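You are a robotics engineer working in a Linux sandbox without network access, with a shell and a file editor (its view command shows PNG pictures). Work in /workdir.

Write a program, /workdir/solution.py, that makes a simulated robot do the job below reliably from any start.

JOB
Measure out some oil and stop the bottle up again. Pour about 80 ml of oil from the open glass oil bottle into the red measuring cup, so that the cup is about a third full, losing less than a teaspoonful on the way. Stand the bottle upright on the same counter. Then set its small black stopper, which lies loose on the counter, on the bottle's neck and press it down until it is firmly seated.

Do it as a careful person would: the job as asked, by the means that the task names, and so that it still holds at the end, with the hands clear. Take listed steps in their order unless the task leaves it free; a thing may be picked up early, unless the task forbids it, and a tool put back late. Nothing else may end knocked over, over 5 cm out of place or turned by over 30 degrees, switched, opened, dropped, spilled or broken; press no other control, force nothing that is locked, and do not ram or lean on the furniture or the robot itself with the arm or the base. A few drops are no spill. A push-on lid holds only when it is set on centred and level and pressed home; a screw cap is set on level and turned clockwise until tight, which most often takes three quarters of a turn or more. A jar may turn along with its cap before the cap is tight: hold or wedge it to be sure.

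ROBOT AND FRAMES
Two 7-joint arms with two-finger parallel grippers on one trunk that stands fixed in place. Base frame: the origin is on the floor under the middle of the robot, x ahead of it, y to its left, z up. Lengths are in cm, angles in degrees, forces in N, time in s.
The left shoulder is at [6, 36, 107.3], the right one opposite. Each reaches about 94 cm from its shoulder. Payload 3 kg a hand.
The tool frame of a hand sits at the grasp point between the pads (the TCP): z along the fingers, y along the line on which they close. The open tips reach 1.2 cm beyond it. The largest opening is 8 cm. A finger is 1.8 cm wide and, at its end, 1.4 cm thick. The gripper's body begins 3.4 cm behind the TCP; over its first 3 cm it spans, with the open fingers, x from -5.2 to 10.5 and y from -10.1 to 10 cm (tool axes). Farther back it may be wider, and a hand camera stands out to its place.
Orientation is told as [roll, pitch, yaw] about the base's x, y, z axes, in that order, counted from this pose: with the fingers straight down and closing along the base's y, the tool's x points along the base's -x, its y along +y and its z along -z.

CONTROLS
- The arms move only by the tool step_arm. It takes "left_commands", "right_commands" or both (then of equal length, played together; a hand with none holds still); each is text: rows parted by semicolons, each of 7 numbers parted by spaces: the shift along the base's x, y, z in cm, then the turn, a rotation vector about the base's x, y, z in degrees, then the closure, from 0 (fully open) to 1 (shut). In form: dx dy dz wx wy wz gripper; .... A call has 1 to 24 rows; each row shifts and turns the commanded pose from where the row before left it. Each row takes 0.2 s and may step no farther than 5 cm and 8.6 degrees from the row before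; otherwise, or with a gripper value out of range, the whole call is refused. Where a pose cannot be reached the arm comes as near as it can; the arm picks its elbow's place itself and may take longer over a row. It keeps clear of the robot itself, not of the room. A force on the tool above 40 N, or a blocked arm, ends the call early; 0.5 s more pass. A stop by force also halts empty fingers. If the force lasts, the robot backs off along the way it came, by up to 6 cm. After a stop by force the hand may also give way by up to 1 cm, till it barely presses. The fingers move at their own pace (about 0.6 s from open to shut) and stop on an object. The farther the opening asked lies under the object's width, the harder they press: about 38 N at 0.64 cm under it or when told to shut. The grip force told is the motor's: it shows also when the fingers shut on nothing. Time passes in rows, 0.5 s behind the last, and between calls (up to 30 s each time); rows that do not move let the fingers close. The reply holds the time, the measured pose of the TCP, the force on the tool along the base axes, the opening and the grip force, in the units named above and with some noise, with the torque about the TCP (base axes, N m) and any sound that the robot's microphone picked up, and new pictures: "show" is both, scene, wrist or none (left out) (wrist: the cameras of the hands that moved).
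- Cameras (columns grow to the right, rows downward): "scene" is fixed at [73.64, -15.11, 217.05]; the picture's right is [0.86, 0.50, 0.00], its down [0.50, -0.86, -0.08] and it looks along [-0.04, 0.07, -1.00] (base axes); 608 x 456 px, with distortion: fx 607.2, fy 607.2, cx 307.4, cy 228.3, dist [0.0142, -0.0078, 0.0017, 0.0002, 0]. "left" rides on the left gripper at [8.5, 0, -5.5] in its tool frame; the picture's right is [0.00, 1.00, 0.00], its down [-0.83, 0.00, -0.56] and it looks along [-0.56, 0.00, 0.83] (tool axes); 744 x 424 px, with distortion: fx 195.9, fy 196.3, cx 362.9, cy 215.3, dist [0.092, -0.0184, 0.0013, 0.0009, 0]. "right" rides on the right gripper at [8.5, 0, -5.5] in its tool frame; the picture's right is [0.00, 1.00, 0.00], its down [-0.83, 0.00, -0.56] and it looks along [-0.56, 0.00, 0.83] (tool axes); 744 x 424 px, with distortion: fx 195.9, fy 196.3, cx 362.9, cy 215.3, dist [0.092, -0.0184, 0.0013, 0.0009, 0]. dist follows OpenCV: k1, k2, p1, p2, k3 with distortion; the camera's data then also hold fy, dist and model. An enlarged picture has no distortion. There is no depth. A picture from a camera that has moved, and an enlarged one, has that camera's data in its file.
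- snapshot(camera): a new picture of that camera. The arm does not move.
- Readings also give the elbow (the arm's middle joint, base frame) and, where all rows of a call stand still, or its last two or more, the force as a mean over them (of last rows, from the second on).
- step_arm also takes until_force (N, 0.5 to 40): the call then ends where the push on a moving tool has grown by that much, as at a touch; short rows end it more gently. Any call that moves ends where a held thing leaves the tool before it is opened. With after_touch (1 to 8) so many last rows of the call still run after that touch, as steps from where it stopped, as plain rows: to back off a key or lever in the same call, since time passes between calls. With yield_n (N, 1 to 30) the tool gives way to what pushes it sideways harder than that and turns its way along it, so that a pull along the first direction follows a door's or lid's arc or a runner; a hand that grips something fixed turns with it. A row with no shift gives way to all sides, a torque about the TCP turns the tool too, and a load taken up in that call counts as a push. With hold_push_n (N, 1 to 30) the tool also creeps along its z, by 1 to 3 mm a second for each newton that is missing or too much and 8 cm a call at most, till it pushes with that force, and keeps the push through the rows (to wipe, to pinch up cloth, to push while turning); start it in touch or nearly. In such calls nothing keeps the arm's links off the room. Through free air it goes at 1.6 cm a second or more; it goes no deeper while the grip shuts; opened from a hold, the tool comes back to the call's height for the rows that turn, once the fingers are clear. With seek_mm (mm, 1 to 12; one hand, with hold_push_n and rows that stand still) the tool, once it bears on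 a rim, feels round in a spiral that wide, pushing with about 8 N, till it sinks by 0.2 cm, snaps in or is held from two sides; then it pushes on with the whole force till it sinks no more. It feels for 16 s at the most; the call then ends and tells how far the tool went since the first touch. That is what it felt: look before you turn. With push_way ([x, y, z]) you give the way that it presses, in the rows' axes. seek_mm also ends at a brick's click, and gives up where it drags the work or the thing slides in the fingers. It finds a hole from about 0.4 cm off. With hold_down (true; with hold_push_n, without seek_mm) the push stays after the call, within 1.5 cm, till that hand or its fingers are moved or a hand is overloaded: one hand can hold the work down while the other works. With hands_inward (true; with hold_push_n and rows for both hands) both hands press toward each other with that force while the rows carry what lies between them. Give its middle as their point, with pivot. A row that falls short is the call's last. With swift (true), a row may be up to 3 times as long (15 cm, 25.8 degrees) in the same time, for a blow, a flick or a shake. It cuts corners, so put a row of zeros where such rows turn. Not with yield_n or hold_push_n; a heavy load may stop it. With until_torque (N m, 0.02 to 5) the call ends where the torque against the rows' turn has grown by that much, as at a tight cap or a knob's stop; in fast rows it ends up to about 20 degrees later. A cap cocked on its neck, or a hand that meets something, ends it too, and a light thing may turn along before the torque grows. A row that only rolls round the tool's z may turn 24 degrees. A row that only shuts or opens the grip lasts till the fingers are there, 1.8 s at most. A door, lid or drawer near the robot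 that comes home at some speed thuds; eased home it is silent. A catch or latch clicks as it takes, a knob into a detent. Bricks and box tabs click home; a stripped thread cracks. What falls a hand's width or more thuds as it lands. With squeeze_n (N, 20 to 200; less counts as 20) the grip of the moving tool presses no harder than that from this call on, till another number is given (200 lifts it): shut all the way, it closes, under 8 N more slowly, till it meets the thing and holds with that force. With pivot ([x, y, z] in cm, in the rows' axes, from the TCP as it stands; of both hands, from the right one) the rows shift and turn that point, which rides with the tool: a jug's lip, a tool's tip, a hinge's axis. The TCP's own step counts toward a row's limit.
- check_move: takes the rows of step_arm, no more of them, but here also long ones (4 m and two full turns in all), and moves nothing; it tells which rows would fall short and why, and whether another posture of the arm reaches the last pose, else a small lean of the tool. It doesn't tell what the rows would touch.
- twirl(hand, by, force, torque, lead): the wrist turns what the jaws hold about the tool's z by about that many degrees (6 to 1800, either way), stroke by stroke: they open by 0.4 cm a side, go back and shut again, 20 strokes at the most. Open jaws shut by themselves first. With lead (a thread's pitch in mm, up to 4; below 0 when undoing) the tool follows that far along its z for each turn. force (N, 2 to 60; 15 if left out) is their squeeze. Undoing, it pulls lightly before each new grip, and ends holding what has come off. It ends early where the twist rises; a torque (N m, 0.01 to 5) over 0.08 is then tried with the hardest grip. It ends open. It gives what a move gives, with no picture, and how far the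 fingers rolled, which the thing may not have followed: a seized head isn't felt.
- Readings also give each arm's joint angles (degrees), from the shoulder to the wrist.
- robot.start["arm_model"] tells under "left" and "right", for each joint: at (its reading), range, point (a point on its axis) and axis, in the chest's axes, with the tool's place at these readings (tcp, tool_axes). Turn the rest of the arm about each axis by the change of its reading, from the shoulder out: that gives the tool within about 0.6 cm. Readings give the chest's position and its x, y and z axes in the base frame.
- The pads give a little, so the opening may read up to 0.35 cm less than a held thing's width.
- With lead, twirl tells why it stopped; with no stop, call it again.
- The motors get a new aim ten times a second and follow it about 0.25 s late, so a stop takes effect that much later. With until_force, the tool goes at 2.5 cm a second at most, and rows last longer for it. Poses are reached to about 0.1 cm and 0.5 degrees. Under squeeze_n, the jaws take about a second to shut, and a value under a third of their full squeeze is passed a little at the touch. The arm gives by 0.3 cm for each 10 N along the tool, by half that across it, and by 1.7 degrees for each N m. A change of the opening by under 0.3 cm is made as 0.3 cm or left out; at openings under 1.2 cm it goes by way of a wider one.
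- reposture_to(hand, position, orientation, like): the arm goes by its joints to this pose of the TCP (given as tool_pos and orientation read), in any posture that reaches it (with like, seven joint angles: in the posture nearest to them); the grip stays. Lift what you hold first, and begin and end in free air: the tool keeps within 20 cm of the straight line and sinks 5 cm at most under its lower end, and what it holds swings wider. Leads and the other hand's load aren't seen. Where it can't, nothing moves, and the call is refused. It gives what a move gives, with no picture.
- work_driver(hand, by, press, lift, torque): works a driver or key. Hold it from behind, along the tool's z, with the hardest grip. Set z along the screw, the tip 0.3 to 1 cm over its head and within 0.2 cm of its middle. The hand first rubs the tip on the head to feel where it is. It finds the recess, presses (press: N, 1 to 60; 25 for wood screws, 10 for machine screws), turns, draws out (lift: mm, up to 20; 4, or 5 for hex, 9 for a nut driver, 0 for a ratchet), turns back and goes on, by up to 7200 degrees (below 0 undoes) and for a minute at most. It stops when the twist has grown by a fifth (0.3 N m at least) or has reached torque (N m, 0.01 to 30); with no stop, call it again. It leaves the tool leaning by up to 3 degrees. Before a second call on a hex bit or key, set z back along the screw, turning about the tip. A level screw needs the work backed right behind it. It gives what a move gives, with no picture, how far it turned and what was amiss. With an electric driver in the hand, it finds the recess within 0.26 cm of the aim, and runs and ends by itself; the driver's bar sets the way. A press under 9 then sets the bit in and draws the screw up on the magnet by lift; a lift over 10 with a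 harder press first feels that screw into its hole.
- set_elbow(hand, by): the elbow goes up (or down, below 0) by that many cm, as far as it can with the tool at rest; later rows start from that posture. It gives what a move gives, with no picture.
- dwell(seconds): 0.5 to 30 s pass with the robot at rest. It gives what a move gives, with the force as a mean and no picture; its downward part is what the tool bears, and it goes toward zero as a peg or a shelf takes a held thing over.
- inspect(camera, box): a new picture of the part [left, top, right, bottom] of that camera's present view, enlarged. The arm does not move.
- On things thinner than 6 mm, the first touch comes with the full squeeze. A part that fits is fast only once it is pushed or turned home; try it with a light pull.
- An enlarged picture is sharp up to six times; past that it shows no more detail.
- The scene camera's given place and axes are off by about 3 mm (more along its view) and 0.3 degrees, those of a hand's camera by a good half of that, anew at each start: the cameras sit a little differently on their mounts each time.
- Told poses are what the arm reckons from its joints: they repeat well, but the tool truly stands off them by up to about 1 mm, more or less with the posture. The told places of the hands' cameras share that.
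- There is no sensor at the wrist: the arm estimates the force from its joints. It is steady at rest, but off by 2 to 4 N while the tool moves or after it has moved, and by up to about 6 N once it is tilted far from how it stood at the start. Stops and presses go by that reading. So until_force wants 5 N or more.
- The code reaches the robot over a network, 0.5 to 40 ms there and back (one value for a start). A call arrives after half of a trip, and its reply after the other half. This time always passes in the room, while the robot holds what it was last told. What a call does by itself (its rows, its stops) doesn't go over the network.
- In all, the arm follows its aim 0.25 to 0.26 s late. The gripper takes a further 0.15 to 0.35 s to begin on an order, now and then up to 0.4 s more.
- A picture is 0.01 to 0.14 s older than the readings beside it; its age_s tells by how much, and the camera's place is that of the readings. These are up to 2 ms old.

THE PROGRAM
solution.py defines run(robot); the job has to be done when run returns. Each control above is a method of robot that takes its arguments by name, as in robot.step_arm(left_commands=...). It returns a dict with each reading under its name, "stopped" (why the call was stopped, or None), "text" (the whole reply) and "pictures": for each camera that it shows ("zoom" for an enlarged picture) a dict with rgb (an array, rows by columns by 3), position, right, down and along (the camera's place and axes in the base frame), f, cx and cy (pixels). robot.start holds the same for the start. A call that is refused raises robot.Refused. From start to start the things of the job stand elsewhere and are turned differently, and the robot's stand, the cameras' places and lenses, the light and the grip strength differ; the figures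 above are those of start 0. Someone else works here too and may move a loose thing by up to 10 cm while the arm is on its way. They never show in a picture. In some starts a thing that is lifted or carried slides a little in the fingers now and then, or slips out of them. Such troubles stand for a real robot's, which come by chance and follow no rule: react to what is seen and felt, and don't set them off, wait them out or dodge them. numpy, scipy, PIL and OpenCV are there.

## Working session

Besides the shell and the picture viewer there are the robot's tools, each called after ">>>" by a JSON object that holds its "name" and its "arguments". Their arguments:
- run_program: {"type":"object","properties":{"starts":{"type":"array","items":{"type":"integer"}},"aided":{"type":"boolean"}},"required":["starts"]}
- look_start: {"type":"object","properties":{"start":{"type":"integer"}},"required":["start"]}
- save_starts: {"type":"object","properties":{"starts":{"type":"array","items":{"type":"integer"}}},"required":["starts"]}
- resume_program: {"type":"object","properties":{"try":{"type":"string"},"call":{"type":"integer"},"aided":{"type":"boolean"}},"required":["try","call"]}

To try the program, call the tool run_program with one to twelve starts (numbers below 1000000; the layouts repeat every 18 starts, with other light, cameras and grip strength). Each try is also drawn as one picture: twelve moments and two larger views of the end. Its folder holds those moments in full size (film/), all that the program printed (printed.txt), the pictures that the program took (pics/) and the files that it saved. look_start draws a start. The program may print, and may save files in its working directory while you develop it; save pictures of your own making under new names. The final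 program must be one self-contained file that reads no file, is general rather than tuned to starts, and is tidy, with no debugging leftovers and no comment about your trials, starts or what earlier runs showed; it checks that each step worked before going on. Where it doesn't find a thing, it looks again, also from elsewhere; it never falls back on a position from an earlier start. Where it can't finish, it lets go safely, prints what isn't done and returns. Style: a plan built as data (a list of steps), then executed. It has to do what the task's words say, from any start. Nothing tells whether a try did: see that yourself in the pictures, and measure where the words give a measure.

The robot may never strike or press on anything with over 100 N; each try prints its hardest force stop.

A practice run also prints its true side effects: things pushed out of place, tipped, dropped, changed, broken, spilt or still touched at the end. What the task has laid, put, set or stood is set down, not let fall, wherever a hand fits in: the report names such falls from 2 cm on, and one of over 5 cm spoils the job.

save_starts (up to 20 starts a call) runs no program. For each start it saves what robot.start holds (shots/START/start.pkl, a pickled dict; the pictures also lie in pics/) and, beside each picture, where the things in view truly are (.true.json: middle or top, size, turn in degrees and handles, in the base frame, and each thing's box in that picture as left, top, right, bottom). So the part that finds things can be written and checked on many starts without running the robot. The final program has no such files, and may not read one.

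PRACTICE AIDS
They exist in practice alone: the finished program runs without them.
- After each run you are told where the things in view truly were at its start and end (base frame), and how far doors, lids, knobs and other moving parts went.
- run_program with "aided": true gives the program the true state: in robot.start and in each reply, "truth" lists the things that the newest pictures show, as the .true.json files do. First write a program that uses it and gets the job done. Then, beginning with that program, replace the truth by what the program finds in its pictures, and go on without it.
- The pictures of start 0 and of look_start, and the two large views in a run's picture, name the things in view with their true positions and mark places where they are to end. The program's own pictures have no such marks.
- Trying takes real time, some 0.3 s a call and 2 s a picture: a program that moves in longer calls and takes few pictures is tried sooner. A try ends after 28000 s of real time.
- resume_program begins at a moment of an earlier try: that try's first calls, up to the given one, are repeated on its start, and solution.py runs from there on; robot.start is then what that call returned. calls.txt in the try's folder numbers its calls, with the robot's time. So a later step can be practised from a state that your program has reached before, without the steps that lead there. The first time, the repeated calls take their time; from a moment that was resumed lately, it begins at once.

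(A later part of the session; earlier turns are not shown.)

View /workdir/v/a.png

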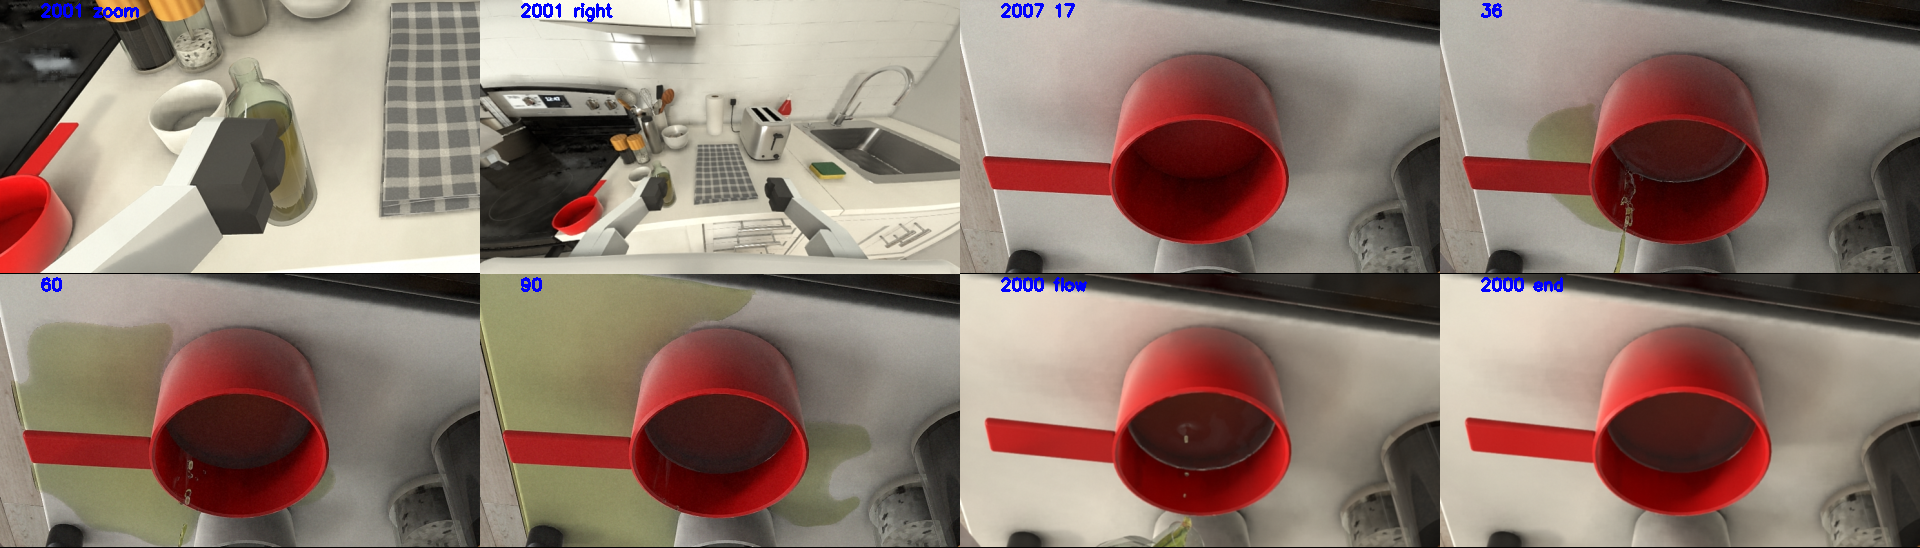

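```bash
cd /workdir; ls; cat final.py
```

```text
__pycache__
dev
final.py
k1.py
k2.py
k3.py
kin.py
mont.py
pics
rep.py
runs
shots
show.py
solution.py
start0
t1.py
t2.py
t3.py
t4.py
t5.py
t6.py
t7.py
v
"""Pour 80 ml of oil into the red measuring cup, stand the bottle up and press its stopper home.

The right hand does the work. The left hand's camera watches the oil rise in the cup and, later,
the stopper over the neck. Lengths are in cm and angles in degrees; a thing's foot is the middle
of its underside, and a profile lists the (radius, height) rings of a round thing.
"""
from collections import namedtuple

import cv2
import numpy as np
from scipy.ndimage import gaussian_filter, gaussian_filter1d, map_coordinates
from scipy.spatial.transform import Rotation

UP = np.array([0.0, 0.0, 1.0])
FLAT = np.array([1.0, 1.0, 0.0])

# ---------------------------------------------------------------------------------------------
# The things


def is_red(r, g, b):
    return r > 2.2 * np.maximum(g, b) + 0.04


def is_olive(r, g, b):
    return (b < 0.72 * g - 0.02) & (r > 0.75 * g) & (r < 1.3 * g) & (g < 0.85)


def is_black(r, g, b):
    return np.maximum(np.maximum(r, g), b) < 0.45


# `colour` holds within `core` of the point `middle` above the foot, and fails at `halo` from it.
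# `tone` mixes red, green and blue into a value that falls at the thing's outline.
Thing = namedtuple('Thing', 'name profile colour middle core halo tone')
CUP = Thing('measuring cup', [(4.15, 0), (4.5, 5)], is_red, 3.5, 3.2, 6.3, (1, -1, 0))
BOTTLE = Thing('oil bottle', [(2.7, 0), (2.7, 13.3), (2.2, 14.9), (1.1, 16.1), (1.1, 18.5)],
               is_olive, 3.5, 1.4, 4.6, None)
STOPPER = Thing('stopper', [(1.2, 0), (1.28, 0.25), (1.28, 1.72), (0.9, 2.2)],
                is_black, 1.1, 0.8, 2.3, (-1 / 3, -1 / 3, -1 / 3))

BOTTLE_BORE = [(2.4, 0.3), (2.4, 13.2), (1.9, 14.8), (0.8, 16.1), (0.8, 18.5)]
MOUTH = 18.5
CUP_ML_PER_CM = 51.5
CUP_ZERO = 0.35             # where the oil's edge would lie on the cup's wall with nothing in it

# ---------------------------------------------------------------------------------------------
# How the hands work

Posture = namedtuple('Posture', 'position orientation joints')
BOTTLE_YAW = -5             # the way that the level hand points while it handles the bottle
LEVEL_POSTURE = Posture((50, -22, 127), (180, 90, BOTTLE_YAW), (30, -30, -5, 145, -130, 40, -45))
DOWN_POSTURE = Posture((50, -20, 130), (0, -15, 20), (20, -15, 0, 105, 0, 75, 0))
RIGHT_SHOULDER = np.array([6.0, -36.0, 107.3])
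PRESS_REACH = 77            # farthest from the shoulder that the hand can press straight down
LOOK_REACH = 78             # farthest ahead that the left camera gets while it looks across

# Places of the left camera (position, yaw, pitch) from which to look for a thing.
PARKED = ((62, 32, 125), -72, 20)
VANTAGES = [((58, 14, 130), -30, 10), ((74, 22, 126), -85, 15), ((56, 34, 128), -20, 10)]

BOTTLE_GRIP = 9.0           # height of the fingers on the bottle
STOPPER_GRIP = 1.85         # height of the TCP on the stopper
STOPPER_PITCH = 15          # lean of the hand that holds the stopper
POUR_YAW = 60               # the way that the bottle is tipped
POUR_HAND_YAW = 22          # the way that the hand points before it tips the bottle
SAFE_TILT = 50              # even a brimful bottle keeps its oil up to this tilt
RUN_ON = 1.8                # seconds' worth of flow that still arrive once the bottle is tipped back


class Trouble(Exception):
    """A step has failed, and doing it again would not help."""


class Slipped(Trouble):
    """The thing in hand has left the fingers."""


class Blocked(Trouble):
    """The arm has met something or cannot reach."""


# ---------------------------------------------------------------------------------------------
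# Geometry


def unit(vector):
    return vector / np.linalg.norm(vector, axis=-1, keepdims=True)


def heading(yaw):
    angle = np.radians(yaw)
    return np.stack([np.cos(angle), np.sin(angle), np.zeros_like(angle)], -1)


def bearing(vector):
    return np.degrees(np.arctan2(vector[1], vector[0]))


def apart(a, b):
    """Distance between two places, seen from above."""
    return np.linalg.norm((a - b) * FLAT, axis=-1)


def turn(axis, degrees):
    return Rotation.from_rotvec(unit(axis) * np.radians(degrees)).as_matrix()


def tool_axes(roll, pitch, yaw):
    return Rotation.from_euler('xyz', [roll, pitch, yaw], degrees=True).as_matrix() @ np.diag([-1.0, 1, -1])


def level_hand(yaw):
    """Fingers level and pointing along `yaw`, with the camera on top."""
    return tool_axes(180, 90, yaw)


def down_hand(yaw, pitch=STOPPER_PITCH):
    """Fingers down and leaning toward `yaw` by `pitch`."""
    return tool_axes(0, -pitch, yaw)


def rings(profile):
    around = heading(np.arange(0, 360, 5.0))
    return np.concatenate([radius * around + height * UP for radius, height in profile])


def grid(xs, ys, zs):
    return np.stack(np.meshgrid(xs, ys, zs, indexing='ij'), -1)


def spill_tilt(oil_height):
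    """The tilt at which oil that stands this high in the bottle reaches the lip."""
    radii, heights = np.transpose(BOTTLE_BORE)
    z, x = np.meshgrid(np.arange(heights[0], MOUTH, 0.1), np.arange(-2.35, 2.4, 0.1))
    chord = np.sqrt(np.maximum(np.interp(z, heights, radii) ** 2 - x ** 2, 0))
    for tilt in range(SAFE_TILT, 110):
        under_lip = (z - MOUTH) * np.cos(np.radians(tilt)) < (x - radii[-1]) * np.sin(np.radians(tilt))
        if chord[under_lip].sum() < chord[z < oil_height].sum():
            break
    return tilt


def pour_pose(cup, tilt):
    """The hand's pose that holds the bottle at this tilt, with its lip low over the cup."""
    way, angle = heading(POUR_YAW), np.radians(tilt)
    tipped = turn(np.cross(UP, way), tilt)
    lip_height = max(8.5, 6.0 + MOUTH * np.cos(angle) + 1.6 * np.sin(angle))
    lip = cup - way + lip_height * UP
    return lip - tipped @ ((MOUTH - BOTTLE_GRIP) * UP + 1.1 * way), tipped @ level_hand(POUR_HAND_YAW)


# ---------------------------------------------------------------------------------------------
# Seeing


class View:
    """A picture, balanced so that pale surfaces read 1, with the camera that took it."""

    def __init__(self, picture):
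        self.position = np.array(picture['position'], float)
        self.axes = np.array([picture['right'], picture['down'], picture['along']], float)
        self.focal = np.array([picture['f'], picture.get('fy', picture['f'])], float)
        self.centre = np.array([picture['cx'], picture['cy']], float)
        self.distortion = picture.get('dist', np.zeros(5))
        rgb = np.asarray(picture['rgb'], np.float32)
        top = rgb.max(2)
        pale = (rgb.min(2) >= 0.7 * top) & (top > 0.6 * np.percentile(top, 95))
        self.rgb = rgb / (np.median(rgb[pale], axis=0) if pale.any() else top.max() + 1)

    def project(self, points):
        x, y, z = np.moveaxis((points - self.position) @ self.axes.T, -1, 0)
        z = np.maximum(z, 0.1 * np.hypot(x, y) + 1e-6)
        x, y = x / z, y / z
        k1, k2, p1, p2, k3 = self.distortion
        r = np.minimum(x * x + y * y, 4.0)
        gain = 1 + r * (k1 + r * (k2 + r * k3)) + 2 * (p1 * y + p2 * x)
        return np.stack([x * gain + p2 * r, y * gain + p1 * r], -1) * self.focal + self.centre

    def pixels_per_cm(self, point):
        return self.focal[0] / max(1.0, (point - self.position) @ self.axes[2])

    def ahead(self, point):
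        """The level direction from the camera to a point."""
        return unit((point - self.position) * FLAT)

    def across(self, point):
        return np.cross(UP, self.ahead(point))


def sample(image, pixels):
    return map_coordinates(image, [pixels[..., 1], pixels[..., 0]], order=1, cval=np.nan)


def likely_places(views, thing, heights):
    """Up to three places on the counter where most views show a patch of the thing's colour and size."""
    spacing = thing.core / 2.2
    feet = grid(np.arange(45, 110, spacing), np.arange(-50, 50, spacing), heights).reshape(-1, 3)
    middles = feet + thing.middle * UP
    circle = heading(np.arange(0, 360, 30.0))
    halo = circle[circle[:, 1] < 0.6] if thing is BOTTLE else circle
    spots = np.concatenate([np.zeros((1, 3)), thing.core * circle[::2], thing.halo * halo])
    votes = np.zeros(len(feet))
    for view in views:
        mask = cv2.blur(thing.colour(*np.moveaxis(view.rgb, -1, 0)).astype(np.float32), (2, 2))
        sight = unit(middles - view.position)[:, None]
        sideways = unit(np.cross(sight, UP) + 1e-9)
        points = middles[:, None] + spots[:, :1] * sideways + spots[:, 1:2] * np.cross(sideways, sight)
        shown = sample(mask, view.project(points))
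        votes += np.nan_to_num(shown[:, :7].mean(1) - shown[:, 7:].mean(1))
    places = []
    while len(places) < 3 and votes.max() > 1.0:
        places.append(feet[votes.argmax()])
        votes[apart(feet, places[-1]) < 4] = 0
    return places


def outline(view, points):
    """Evenly spaced points on the outline of a convex body, and their outward normals in the picture."""
    pixels = view.project(points)
    hull = cv2.convexHull(pixels.astype(np.float32), returnPoints=False)[:, 0]
    hull = np.append(hull, hull[0])
    sides = np.diff(pixels[hull], axis=0)
    run = np.append(0, np.cumsum(np.linalg.norm(sides, axis=1)))
    at = (np.arange(120) + 0.5) / 120 * run[-1]
    rim = np.stack([np.interp(at, run, points[hull, k]) for k in range(3)], -1)
    return rim, unit(sides[np.searchsorted(run, at) - 1])[:, ::-1] * [1, -1]


def nearest_edges(tone, pixels, normals, reach):
    """Along each normal: the offset in pixels of the best falling edge within reach, and its height."""
    offsets = np.arange(-np.ceil(reach) - 4, np.ceil(reach) + 4.1, 0.5)
    lines = pixels[:, None] + offsets[:, None] * normals[:, None]
    tangents = normals[:, None, ::-1] * [-1, 1]
    values = np.mean([sample(tone, lines + k * tangents) for k in (-1, 0, 1)], axis=0)
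    fall = np.nan_to_num(-8 * gaussian_filter1d(values, 2.0, axis=1, order=1))
    best = 8 + np.argmax((fall * np.exp(-0.5 * (offsets / reach) ** 2))[:, 8:-8], axis=1)
    before, peak, after = (fall[np.arange(len(best)), best + k] for k in (-1, 0, 1))
    fraction = np.clip(0.5 * (after - before) / np.maximum(2 * peak - before - after, 1e-6), -1, 1)
    return offsets[best] + 0.5 * fraction, peak


Fit = namedtuple('Fit', 'foot axes quality')


def fit_outline(view, thing, foot, ways=np.eye(3), hinge=None, below=np.inf, reach=1.0):
    """Slide an opaque thing along `ways`, and lean it about `hinge`, until its outline meets the picture's.

    Only the outline lower than `below` counts. The quality is the share of it that was found.
    """
    tone, body, axes = view.rgb @ np.array(thing.tone), rings(thing.profile), np.eye(3)
    for width in np.geomspace(reach, 0.1, 10):
        rim, normals = outline(view, foot + body @ axes.T)
        counted = (rim - foot) @ axes[:, 2] < below
        if not counted.any():
            return Fit(foot, axes, 0.0)
        rim, normals = rim[counted], normals[counted]
        pixels, scale = view.project(rim), view.pixels_per_cm(foot + thing.middle * UP)
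        offset, height = nearest_edges(tone, pixels, normals, max(2.0, width * scale))
        moves = list(ways) + ([] if hinge is None else [np.cross(hinge, rim - foot)])
        slope = np.stack([100 * ((view.project(rim + 0.01 * move) - pixels) * normals).sum(1) for move in moves], -1)
        change, damping = np.zeros(len(moves)), 1e-3 * scale ** 2 * np.eye(len(moves))
        for _ in range(4):
            misfit = (offset - slope @ change) / max(0.5, 0.3 * width * scale)
            weighted = slope.T * np.clip(height / 0.24, 0, 1) ** 2 / (1 + misfit ** 2)
            change = np.linalg.solve(weighted @ slope + damping, weighted @ offset)
        change /= max(1.0, np.linalg.norm(change) / 2)
        foot = foot + change[:len(ways)] @ np.asarray(ways)
        if hinge is not None:
            axes = turn(hinge, np.degrees(change[-1])) @ axes
    found = (height > 0.12) & (np.abs(offset - slope @ change) < max(1.0, 0.06 * scale))
    return Fit(foot, axes, found.mean())


def line_match(view, points, directions, shifts, blur=1.0):
    """For each shift and point: how well a faint edge or thin line runs through it in its direction."""
    grey = np.log(view.rgb.mean(2) + 0.1)
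    pixels = view.project(points + shifts[:, None])
    dx, dy, dxx, dxy, dyy = (sample(gaussian_filter(grey, blur, order=order), pixels) * blur ** sum(order)
                             for order in ((0, 1), (1, 0), (0, 2), (1, 1), (2, 0)))
    middle = points + shifts.mean(0)
    u, v = unit(view.project(middle + 0.01 * directions) - view.project(middle) + 1e-9).T
    across = np.hypot(dx * v - dy * u, 1.4 * (dxx * v * v - 2 * dxy * u * v + dyy * u * u))
    along = np.hypot(dx * u + dy * v, 1.4 * (dxx * u * u + 2 * dxy * u * v + dyy * v * v))
    return np.nan_to_num((across - along) / (across + along + 0.03))


def glass_lines(view, foot):
    """Points on the upright bottle's outer and inner contours, left then right, and the contours' directions."""
    walls = [pair for profile in (BOTTLE.profile, BOTTLE_BORE) for pair in zip(profile, profile[1:])]
    lines = []
    for side in (-1, 1):
        for (r0, z0), (r1, z1) in walls:
            cosine = (r0 + (r1 - r0) / (z1 - z0) * (view.position[2] - foot[2] - z0)) / apart(view.position, foot)
            if abs(cosine) < 0.9:
                out = side * np.sqrt(1 - cosine ** 2) * view.across(foot) - cosine * view.ahead(foot)
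                lines.append(np.linspace(r0 * out + z0 * UP, r1 * out + z1 * UP, int(3 * (z1 - z0)) + 2)[1:-1])
    return foot + np.concatenate(lines), np.concatenate([np.gradient(line, axis=0) for line in lines])


def fit_bottle(view, guess, sideways=1.5, deep=1.5):
    """Slide the upright bottle over the counter until the contours of both its sides meet the picture's."""
    foot, blur = guess, max(1.0, 0.06 * view.pixels_per_cm(guess + BOTTLE_GRIP * UP))
    for width, depth, spacing in ((sideways, deep, 0.08), (0.15, min(deep, 0.4), 0.015)):
        steps = grid(np.arange(-width, width, spacing), np.unique(np.linspace(-depth, depth, 15)), [0.0])
        shifts = steps.reshape(-1, 3) @ np.array([view.across(foot), view.ahead(foot), UP])
        match = np.minimum(*np.split(line_match(view, *glass_lines(view, foot), shifts, blur), 2, axis=1)).mean(1)
        foot = foot + shifts[match.argmax()]
    in_range = abs((foot - guess) @ view.ahead(guess)) < deep + 0.3
    return Fit(foot, np.eye(3), match.max() if in_range else 0.0)


def oil_in_bottle(view, foot):
    """How high the oil stands in the bottle, by the ring of its meniscus."""
    ring, heights = rings([(BOTTLE_BORE[0][0], 0)]), np.arange(2.0, 15.0, 0.04)
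    return heights[line_match(view, foot + ring, np.cross(UP, ring), heights[:, None] * UP).mean(1).argmax()]


def oil_in_cup(view, foot):
    """Millilitres in the cup, by the height at which grey oil gives way to pure red on the far wall."""
< truncated lines 345-516 >
..., reach=0.5).foot

    def find_cup(self):
        self.cup = self.search(CUP, self.watch_cup)

    # The bottle

    def take_bottle(self):
        self.right.open_to(8)
        self.withdraw()
        self.right.take_posture(LEVEL_POSTURE)
        for _ in range(4):
            self.find_bottle(self.right)
            self.spot = self.choose_spot()
            if self.reach_round_bottle() and self.right.grasp(BOTTLE):
                self.right.move(self.right.position + 8 * UP, cm=1.5)
                return
            self.right.open_to(8)
            self.withdraw()
        raise Trouble('the oil bottle could not be grasped')

    def choose_spot(self):
        """A roomy place near the bottle's own, close enough for the hand to press the stopper down."""
        places, room = room_on_counter(self.right.zoom(self.bottle - [8, 0, 0], 24, 0), self.bottle)
        reach = apart(places, RIGHT_SHOULDER)
        no_nearer_than_needed = (places[:, 0] >= self.bottle[0]) | (reach > PRESS_REACH - 3)
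        fit_for_it = (room > 3.5) & (reach <= PRESS_REACH) & no_nearer_than_needed
        cost = apart(places, self.bottle) + 3 * np.maximum(6.5 - room, 0)
        return places[fit_for_it][cost[fit_for_it].argmin()] if fit_for_it.any() else self.bottle

    def reach_round_bottle(self):
        """Close in on the bottle, looking at each stage; tells whether it has stayed where it was."""
        for gap, leeway, quality in ((16, 2.5, 0.33), (9, 1.2, 0.3), (5.5, 0.8, 0.22), (0, 0.8, 0.12)):
            self.right.move(self.bottle - gap * heading(BOTTLE_YAW) + BOTTLE_GRIP * UP, level_hand(BOTTLE_YAW),
                            cm=3.0 if gap > 9 else 2.0)
            view = self.right.zoom(self.bottle, 2.7 + leeway, MOUTH + 1)
            fit = fit_bottle(view, self.bottle, leeway, leeway)
            if fit.quality < quality:
                return False
            if gap > 6:
                self.bottle, self.oil_height = fit.foot, oil_in_bottle(view, fit.foot)
        return True

    def tip_to(self, tilt):
        """Tip the bottle further or back, keeping its lip over the cup."""
        tilts = np.linspace(self.tilt, tilt, int(abs(tilt - self.tilt) / 8) + 2)[1:]
        poses = [pour_pose(self.cup, t) for t in tilts]
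        pace = 4.0 if tilt > self.tilt else 7.0
        self.tilt = tilt
        self.right.follow(poses, cm=2.5, degrees=pace)

    def read_cup(self):
        """Millilitres in the cup, or None if it is no longer where it was."""
        view = self.left.zoom(self.cup, 6, 5)
        fit = fit_outline(view, CUP, self.cup, reach=0.5)
        return oil_in_cup(view, fit.foot) if fit.quality > 0.45 and apart(fit.foot, self.cup) < 1 else None

    def bring_to_cup(self):
        """Hold the bottle over the cup, tipped too little to pour, and follow the cup if it has been moved."""
        for _ in range(4):
            if self.read_cup() is None:
                self.find_cup()
            if not self.tilt:
                self.right.move(np.minimum(self.right.position, [self.cup[0] - 5, np.inf, np.inf]))
            self.tilt = SAFE_TILT
            self.right.move(*pour_pose(self.cup, SAFE_TILT), cm=2.0, degrees=4.0)
            if self.read_cup() is not None:
                return
        raise Trouble('the measuring cup cannot be kept in view')

    def pour(self, millilitres):
        tilt = max(SAFE_TILT, spill_tilt(self.oil_height) - 2)
        for _ in range(6):
            self.bring_to_cup()
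            poured = self.read_cup() or 0.0
            if poured > millilitres - 6:
                print(f'The cup holds {poured:.0f} ml of oil.')
                if poured > millilitres + 12:
                    print('That is more than was asked for.')
                return
            tilt = self.let_run(tilt, millilitres) - 1
            self.tip_to(SAFE_TILT)
            self.robot.dwell(seconds=1.0)
        raise Trouble('the cup could not be filled to the measure')

    def let_run(self, tilt, millilitres):
        """Tip on from `tilt`, ever more gently, until the cup is about to hold the measure; returns the last tilt."""
        times, amounts = [], []
        while tilt < 104:
            self.tip_to(tilt)
            times.append(self.right.clock)
            amounts.append(self.read_cup())
            if amounts[-1] is None:
                return tilt
            flow = max(0.0, np.polyfit(times[-4:], amounts[-4:], 1)[0]) if len(times) > 1 else 0.0
            missing = millilitres - amounts[-1]
            if missing < RUN_ON * flow:
                return tilt
            wanted = np.clip(missing / 10, 1.2, 5.0)
            tilt += np.clip(0.06 * wanted + 0.12 * (wanted - flow), -0.3, 0.6)
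        raise Trouble('there is too little oil in the bottle')

    def stand_bottle(self):
        upright = level_hand(BOTTLE_YAW)
        if self.tilt > SAFE_TILT:
            self.tip_to(SAFE_TILT)
        self.tilt = 0
        self.right.move(self.spot + (BOTTLE_GRIP + 8) * UP, upright, cm=2.0, degrees=4.0)
        self.right.move(self.spot + (BOTTLE_GRIP + 3.5) * UP, upright, cm=2.0)
        if not self.right.lower(4.7, force=6)['stopped']:
            raise Trouble('the bottle did not meet the counter')
        self.right.release(8)
        self.right.move(self.right.position - 16 * heading(BOTTLE_YAW), cm=2.0)
        fit = fit_bottle(self.right.zoom(self.spot, 4.7, MOUTH + 1), self.spot, 2.0, 2.0)
        self.bottle = fit.foot
        if fit.quality < 0.3:
            self.withdraw()
            self.find_bottle(self.right)

    # The stopper

    def take_stopper(self):
        self.left.look_from(*PARKED)
        self.withdraw()
        self.right.take_posture(DOWN_POSTURE)
        for _ in range(4):
            self.right.open_to(5)
            self.stopper = self.search(STOPPER, self.hover_over_stopper)
            if self.reach_round_stopper() and self.right.grasp(STOPPER):
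                self.stopper_in_hand = self.right.axes.T @ (self.stopper - self.right.position) * [1, 0, 1]
                self.right.move(self.stopper + (MOUTH + 5) * UP)
                return
            self.right.open_to(5)
            self.right.move(self.stopper + 24 * UP)
        raise Trouble('the stopper could not be grasped')

    def stopper_axes(self, stopper):
        """The hand's turn that keeps it best clear of the bottle and the cup while it takes the stopper."""
        def clearance(yaw, foot, radius, width):
            x, y, _ = turn(UP, -yaw) @ (foot - stopper)
            return np.hypot(max(-10.5 - x, x - 5.2, 0), max(abs(y) - width, 0)) - radius

        def merit(yaw):
            return min(clearance(yaw, self.bottle, 2.7, 10.1), clearance(yaw, self.cup, 4.5, 7), 3) - abs(yaw - 15) / 200

        return down_hand(max(range(-60, 61, 5), key=merit))

    def hover_over_stopper(self, place):
        if apart(place, RIGHT_SHOULDER) > PRESS_REACH + 8:
            return None
        self.right.move(place + 24 * UP, self.stopper_axes(place), within=6.0)
        return self.see_stopper(place)

    def reach_round_stopper(self):
        """Come down on the stopper, looking at each stage; tells whether the fingers stand round it."""
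        axes = self.stopper_axes(self.stopper)
        for height in (12, 5.5):
            self.right.move(self.stopper + height * UP, axes, within=0.5 if height < 10 else 3.0)
            foot = self.see_stopper(self.stopper, 1.0)
            if foot is None:
                return False
            self.stopper = foot
        self.right.move(self.stopper + 4.5 * UP, axes, within=0.15)
        self.right.lower(4.5 - STOPPER_GRIP, force=8)
        return self.right.position[2] < self.stopper[2] + STOPPER_GRIP + 0.4

    def see_stopper_over_neck(self):
        """The shift that centres the held stopper over the neck and its lean, or None if one is not seen.

        Each camera compares the two within one picture, so the errors of its own place drop out.
        """
        directions, offsets, lean = [], [], 0.0
        for arm in (self.left, self.right):
            view = arm.zoom(self.bottle, 4.2, MOUTH + 4)
            across, foot = view.across(self.bottle), self.right.position + self.right.axes @ self.stopper_in_hand
            bottle = fit_bottle(view, self.bottle, deep=0.0)
            hinge, below = (view.ahead(foot), 1.3) if arm is self.left else (None, 0.3)
            stopper = max((fit_outline(view, STOPPER, foot + side * across + rise * UP, [across, UP], hinge, below, 0.5)
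                           for side, rise in ((0, 0), (0.6, 0), (-0.6, 0), (0, 0.6), (0, -0.6))),
                          key=lambda fit: fit.quality)
            if bottle.quality < (0.15 if arm is self.left else 0.22) or stopper.quality < 0.55:
                return None
            self.bottle = bottle.foot
            directions.append(across[:2])
            offsets.append((bottle.foot - stopper.foot) @ across)
            if arm is self.left:
                self.stopper_in_hand = self.right.axes.T @ (stopper.foot - self.right.position) * [1, 0, 1]
                lean = np.degrees(np.arcsin(np.cross(stopper.axes[:, 2], UP) @ self.right.axes[:, 1]))
        return np.append(np.linalg.solve(directions, offsets), 0), lean

    def hold_stopper(self, foot, axes, **pace):
        self.right.move(foot - axes @ self.stopper_in_hand, axes, **pace)

    def centre_stopper(self):
        """Bring the stopper level and centred, just above the neck."""
        for _ in range(3):
            yaw = bearing(self.bottle - RIGHT_SHOULDER)
            self.right.move(self.bottle + (MOUTH + 5) * UP, down_hand(yaw))
            self.left.look_from(self.bottle + 26 * heading(yaw + 90) + 20 * UP, yaw - 90, 35)
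            self.hold_stopper(self.bottle + (MOUTH + 1.8) * UP, down_hand(yaw))
            if self.trim_stopper():
                return
            self.right.move(self.right.position + [-12, 0, 8])
            self.find_bottle(self.left)
        raise Trouble('the stopper could not be centred over the neck')

    def trim_stopper(self):
        """Correct the stopper's place and lean by eye; tells whether that has settled."""
        for _ in range(7):
            seen = self.see_stopper_over_neck()
            if seen is None:
                return False
            shift, lean = seen
            foot = self.right.position + self.right.axes @ self.stopper_in_hand
            drop = self.bottle[2] + MOUTH + 0.7 - foot[2]
            if np.linalg.norm(shift) < 0.07 and abs(drop) < 0.3:
                return True
            levelled = turn(self.right.axes[:, 1], lean if abs(lean) > 2 else 0) @ self.right.axes
            self.hold_stopper(foot + shift + drop * UP, levelled, cm=1.0)
        return np.linalg.norm(shift) < 0.15

    def press_stopper(self, force):
        """Press until the stopper snaps home; after a miss, lift it and try a hair's breadth aside."""
        for aside in [np.zeros(3)] * 2 + list(0.13 * heading(np.arange(0, 360, 90.0))):
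            above = self.right.position
            if aside.any():
                self.right.move(above + aside, within=0.15)
            if 'snap' in str(self.right.lower(3.0, force).get('heard')):
                return
            self.right.move(above, cm=0.5)
            if not self.trim_stopper():
                self.centre_stopper()
        self.right.lower(3.0, force)
        self.let_go_of_stopper()
        raise Trouble('the stopper sits on the neck but has not snapped home')

    def let_go_of_stopper(self):
        self.right.release(5)
        self.right.move(self.right.position + 8 * UP, cm=1.5)

    def check_stopper(self):
        view = self.left.zoom(self.bottle, 4.2, MOUTH + 4)
        bottle = fit_bottle(view, self.bottle, deep=0.0)
        seat = bottle.foot + MOUTH * UP
        stopper = fit_outline(view, STOPPER, seat, [view.across(seat), UP], view.ahead(seat), reach=0.6)
        self.left.look_from(*PARKED)
        self.withdraw()
        if bottle.quality < 0.15 or stopper.quality < 0.5 or apart(stopper.foot, seat) > 0.3:
            raise Trouble('the stopper is not seen on the neck of the upright bottle')

    # Getting clear

    def withdraw(self):
        """Draw the right hand back the way its fingers point, and on to its place in front of the robot."""
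        home, position = np.array(LEVEL_POSTURE.position, float), self.right.position
        back = position - self.right.axes[:, 2] * (8 if position[2] < 115 else 0)
        over = np.array([min(back[0], 55), home[1], max(back[2], 112)])
        self.right.follow([(place, self.right.axes) for place in (back, over, home)], within=3.0)

    def put_down(self):
        """Set down whatever is in hand, and get clear."""
        if self.right.holding is BOTTLE:
            self.stand_bottle()
        elif self.right.holding is STOPPER:
            self.right.move(self.right.position + 3 * UP, within=3.0)
            self.right.move(self.stopper + (MOUTH + 5) * UP, self.stopper_axes(self.stopper), within=3.0)
            self.right.move(self.stopper + 4.5 * UP)
            self.right.lower(4.0, force=6)
            self.right.release(5)
            self.right.move(self.stopper + 24 * UP, within=3.0)
        self.withdraw()


# A step's `retake` names the step to go back to if the thing in hand slips out during it.
Step = namedtuple('Step', 'name action arguments retake')
PLAN = [
    Step('find the measuring cup', Job.find_cup, {}, None),
    Step('take the oil bottle', Job.take_bottle, {}, 'take the oil bottle'),
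    Step('pour 80 ml of oil into the cup', Job.pour, {'millilitres': 80}, 'take the oil bottle'),
    Step('stand the bottle upright', Job.stand_bottle, {}, 'take the oil bottle'),
    Step('take the stopper', Job.take_stopper, {}, 'take the stopper'),
    Step('set the stopper on the neck', Job.centre_stopper, {}, 'take the stopper'),
    Step('press the stopper home', Job.press_stopper, {'force': 22}, 'take the stopper'),
    Step('let go of the stopper', Job.let_go_of_stopper, {}, None),
    Step('see that the bottle stands stopped up', Job.check_stopper, {}, None),
]


def run(robot):
    job, names = Job(robot), [step.name for step in PLAN]
    index = slips = 0
    while index < len(PLAN):
        step = PLAN[index]
        try:
            step.action(job, **step.arguments)
            index += 1
        except (Trouble, robot.Refused) as trouble:
            print(f'Could not {step.name}: {trouble}.')
            if isinstance(trouble, Slipped) and step.retake and slips < 4:
                index, slips, job.tilt = names.index(step.retake), slips + 1, 0
                continue
            try:
                job.put_down()
            except (Trouble, robot.Refused) as further:
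                print(f'Could not get clear: {further}.')
            print('Not done: ' + '; '.join(names[index:]) + '.')
            return
    print('The oil is measured out and the bottle is stopped up.')
```

```bash
cd /workdir; cat dev/wrap.py dev/data.py dev/off.py dev/blevel.py rep.py solution.py; ls dev v | head -150
```

```text
import sys,pickle,traceback,importlib.util
import numpy as np
np.set_printoptions(precision=2,suppress=True,linewidth=200)
spec=importlib.util.spec_from_file_location('final','/workdir/final.py'); F=importlib.util.module_from_spec(spec); spec.loader.exec_module(F)
class Proxy:
    def __init__(s,robot):
        s._r=robot; s.start=robot.start; s.Refused=robot.Refused; s.log=[]; s.truth={}; s.read={}; s.out=open('trace.txt','w'); s.n=0; s.note('start',{},robot.start)
    def w(s,*a): print(*a,file=s.out,flush=True)
    def note(s,name,k,r):
        for t in r.get('truth') or []:
            o=s.truth.get(t['name'])
            if t['name'] in('oil bottle','measuring cup','oil bottle stopper') or (o and 'tilt' in t):
                if o is None or np.abs(np.subtract(o['centre'],t['centre'])).max()>.15 or abs(o['tilt']-t['tilt'])>1: s.w('      truth',t['name'],t['centre'],t['tilt'])
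            s.truth[t['name']]=t
        s.read.update({a:v for a,v in r.items() if a.startswith(('left','right','clock'))})
        for c,p in (r.get('pictures') or {}).items():
            fr=[f.name for f in traceback.extract_stack() if f.filename.endswith('final.py')]
            s.log.append(dict(tag='/'.join(fr[1:]),cam=k.get('camera',c),pic=p,truth=dict(s.truth),read=dict(s.read),n=s.n))
        if name in('step_arm','reposture_to'):
            h='left' if 'left_commands' in k else 'right'
            s.w('   ',s.n,r['clock'],h,r[h+'_tool_pos'],r[h+'_opening'],'F',r[h+'_force'],r.get('heard') or '',(r['stopped'] or '')[:110])
    def __getattr__(s,name):
        f=getattr(s._r,name)
        def g(**k):
            r=f(**k); s.n+=1; s.note(name,k,r); return r
        return g
def spy(P,owner,name):
    f=getattr(owner,name)
    def g(*a,**k):
        r=f(*a,**k)
        P.w('  ',name,'[%d]'%(len(P.log)-1),(r.foot,round(float(r.quality),2)) if isinstance(r,F.Fit) else r); return r
    setattr(owner,name,g)
def run(robot,before=None):
    P=Proxy(robot)
    for n in('likely_places','fit_bottle','oil_in_bottle','spill_tilt'): spy(P,F,n)
    for n in('watch_cup','see_stopper','choose_spot','read_cup','let_run','see_stopper_over_neck','reach_round_stopper'): spy(P,F.Job,n)
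    def named(st):
        def a(job,**k): P.w('STEP',st.name); return st.action(job,**k)
        return st._replace(action=a)
    F.PLAN[:]=[named(st) for st in F.PLAN]
    try:
        if before: before(F,P)
        F.run(P)
    finally: pickle.dump(P.log,open('log.pkl','wb'))
import sys,pickle,warnings; sys.path.insert(0,'/workdir/dev'); warnings.simplefilter('ignore')
from off import *
STARTS=[0,1,3,4,5,6,7,8,9,10,11,12]
_c={}
def log(s,run='009'):
    if (s,run) not in _c: _c[s,run]=pickle.load(open(f'/workdir/runs/{run}_start{s}/log.pkl','rb'))
    return _c[s,run]
def get(s,tag,run='009'): return [e for e in log(s,run) if e['tag']==tag][-1]
def T(e,n):
    if n not in e["truth"]: return np.full(3,np.nan)
    t=e["truth"][n]; P=np.array(t['centre'],float)
    if n=='measuring cup': P-=2.95*heading(t['yaw']+90)
    P[2]=91.5; return P
def tile(ims,nc,w=None,labels=None):
    if w: ims=[cv2.resize(i,(w,int(round(i.shape[0]*w/i.shape[1]))),interpolation=cv2.INTER_AREA) for i in ims]
    H=max(i.shape[0] for i in ims); W=max(i.shape[1] for i in ims); nr=-(-len(ims)//nc)
    o=np.zeros((nr*H,nc*W,3),np.uint8)
    for k,i in enumerate(ims):
        if i.ndim==2: i=np.dstack([i]*3)
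        o[k//nc*H:k//nc*H+i.shape[0],k%nc*W:k%nc*W+i.shape[1]]=i
        if labels: cv2.putText(o,str(labels[k]),(k%nc*W+40,k//nc*H+16),0,.55,(0,0,255),2)
    return o
def draw(p,d,sc=1.5):
    im=cv2.resize(p['rgb'],None,fx=sc,fy=sc,interpolation=cv2.INTER_CUBIC)
    for q,n,o,g in zip(d['pixels'],d['normals'],d['offset'],d['good']):
        x=(q+n*o+.5)*sc-.5; cv2.circle(im,(int(round(x[0])),int(round(x[1]))),1,(0,255,0) if g else (0,0,255),-1)
    c=d['pixels']*sc; a=np.maximum(c.min(0).astype(int)-20,0); b=c.max(0).astype(int)+20
    return im[a[1]:b[1],a[0]:b[0]]
import sys,json; sys.path.insert(0,'/workdir/dev')
from lib import *
def load(f):
    f=f.rsplit('.',1)[0] if f.endswith(('.png','.json')) else f
    p={k:(np.array(v) if isinstance(v,list) else v) for k,v in json.load(open(f+'.json')).items()}
    p['rgb']=cv2.imread(f+'.png')[:,:,::-1].copy(); return p
def sample(p,X):
    uv=proj(p,X).astype(np.float32)
    return cv2.remap(p['rgb'],uv[...,0],uv[...,1],cv2.INTER_CUBIC)
def upright(p,B,w=4,z0=-1,z1=20,res=.02):
    t=unit(np.cross(np.asarray(B)-p['position'],UP))
    u=np.arange(-w,w,res); z=np.arange(z1,z0,-res)
    im=sample(p,np.asarray(B)+u[None,:,None]*t+z[:,None,None]*UP).copy()
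    for k in range(int(np.ceil(z0)),int(z1)):
        y=int(round((z1-k)/res)); cv2.line(im,(0,y),(14,y),(255,0,0),1); cv2.putText(im,str(k),(16,y+4),0,.4,(255,0,0))
    for k in range(-int(w)+1,int(w)):
        x=int(round((k+w)/res)); cv2.line(im,(x,0),(x,14),(255,0,0),1); cv2.line(im,(x,len(z)-14),(x,len(z)),(255,0,0),1)
    return im
def save(f,im): cv2.imwrite(f,np.ascontiguousarray(im[:,:,::-1]))
import numpy as np, vis as V
from scipy.optimize import minimize
from scipy.ndimage import gaussian_filter
def blevel(pic,P):
    """offline: bottle level from the meniscus ring, as height under the mouth"""
    v=V.View(pic); f,q=V.fit_bottle(v,P,reach=.8)
    a=V.unit((f-v.position)*[1,1,0]); f=f-((f-P)@a)*a
    ring=V.rings([(2.38,0)]); hs=np.arange(1.5,14.5,.01)
    L=hs[V.line_score(v,f+ring,np.cross(V.UP,ring),hs[:,None]*V.UP).argmax()]
    m=V.rings([(.95,0)]); m=m[np.abs(m@a)>.6]; hs=np.arange(17.8,19.2,.01)
    M=hs[V.line_score(v,f+m,np.cross(V.UP,m),hs[:,None]*V.UP).argmax()]
    return L,M
import sys,glob,re,pickle,os; sys.path.insert(0,'dev')
import numpy as np
for d in sorted(sum((glob.glob(f'runs/{r}_start*') for r in sys.argv[1:]),[])):
    t=open(d+'/trace.txt').read(); L=t.splitlines()
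    g=lambda p:re.findall(p,t)
    reads=[x for x in g(r'read_cup \[\d+\] (\S+)')]
    f=lambda x:x if x=='None' else '%.0f'%float(x)
    print(d[5:],'h',[round(float(x),1) for x in g(r'oil_in_bottle \[\d+\] (\S+)')],'tilt',[round(float(x),1) for x in g(r'let_run \[\d+\] (\S+)')],'ml',' '.join(map(f,reads[-9:])),'| searches',len(g('likely_places')),'looks',len(g('see_stopper_over_neck')),'steps',len(g('STEP')),'heard',g(r'\] ([a-z]+) (?:stopped|$)')+g(r'\] (thud\w*)'))
import sys; sys.path.insert(0,'/workdir/dev')
import importlib, wrap
def run(robot):
    importlib.reload(wrap); wrap.run(robot)
dev:
__pycache__
aided_v1.py
blevel.py
data.py
lib.py
off.py
solution_dev.py
vis.py
wrap.py

v:
a.png
b.png
```

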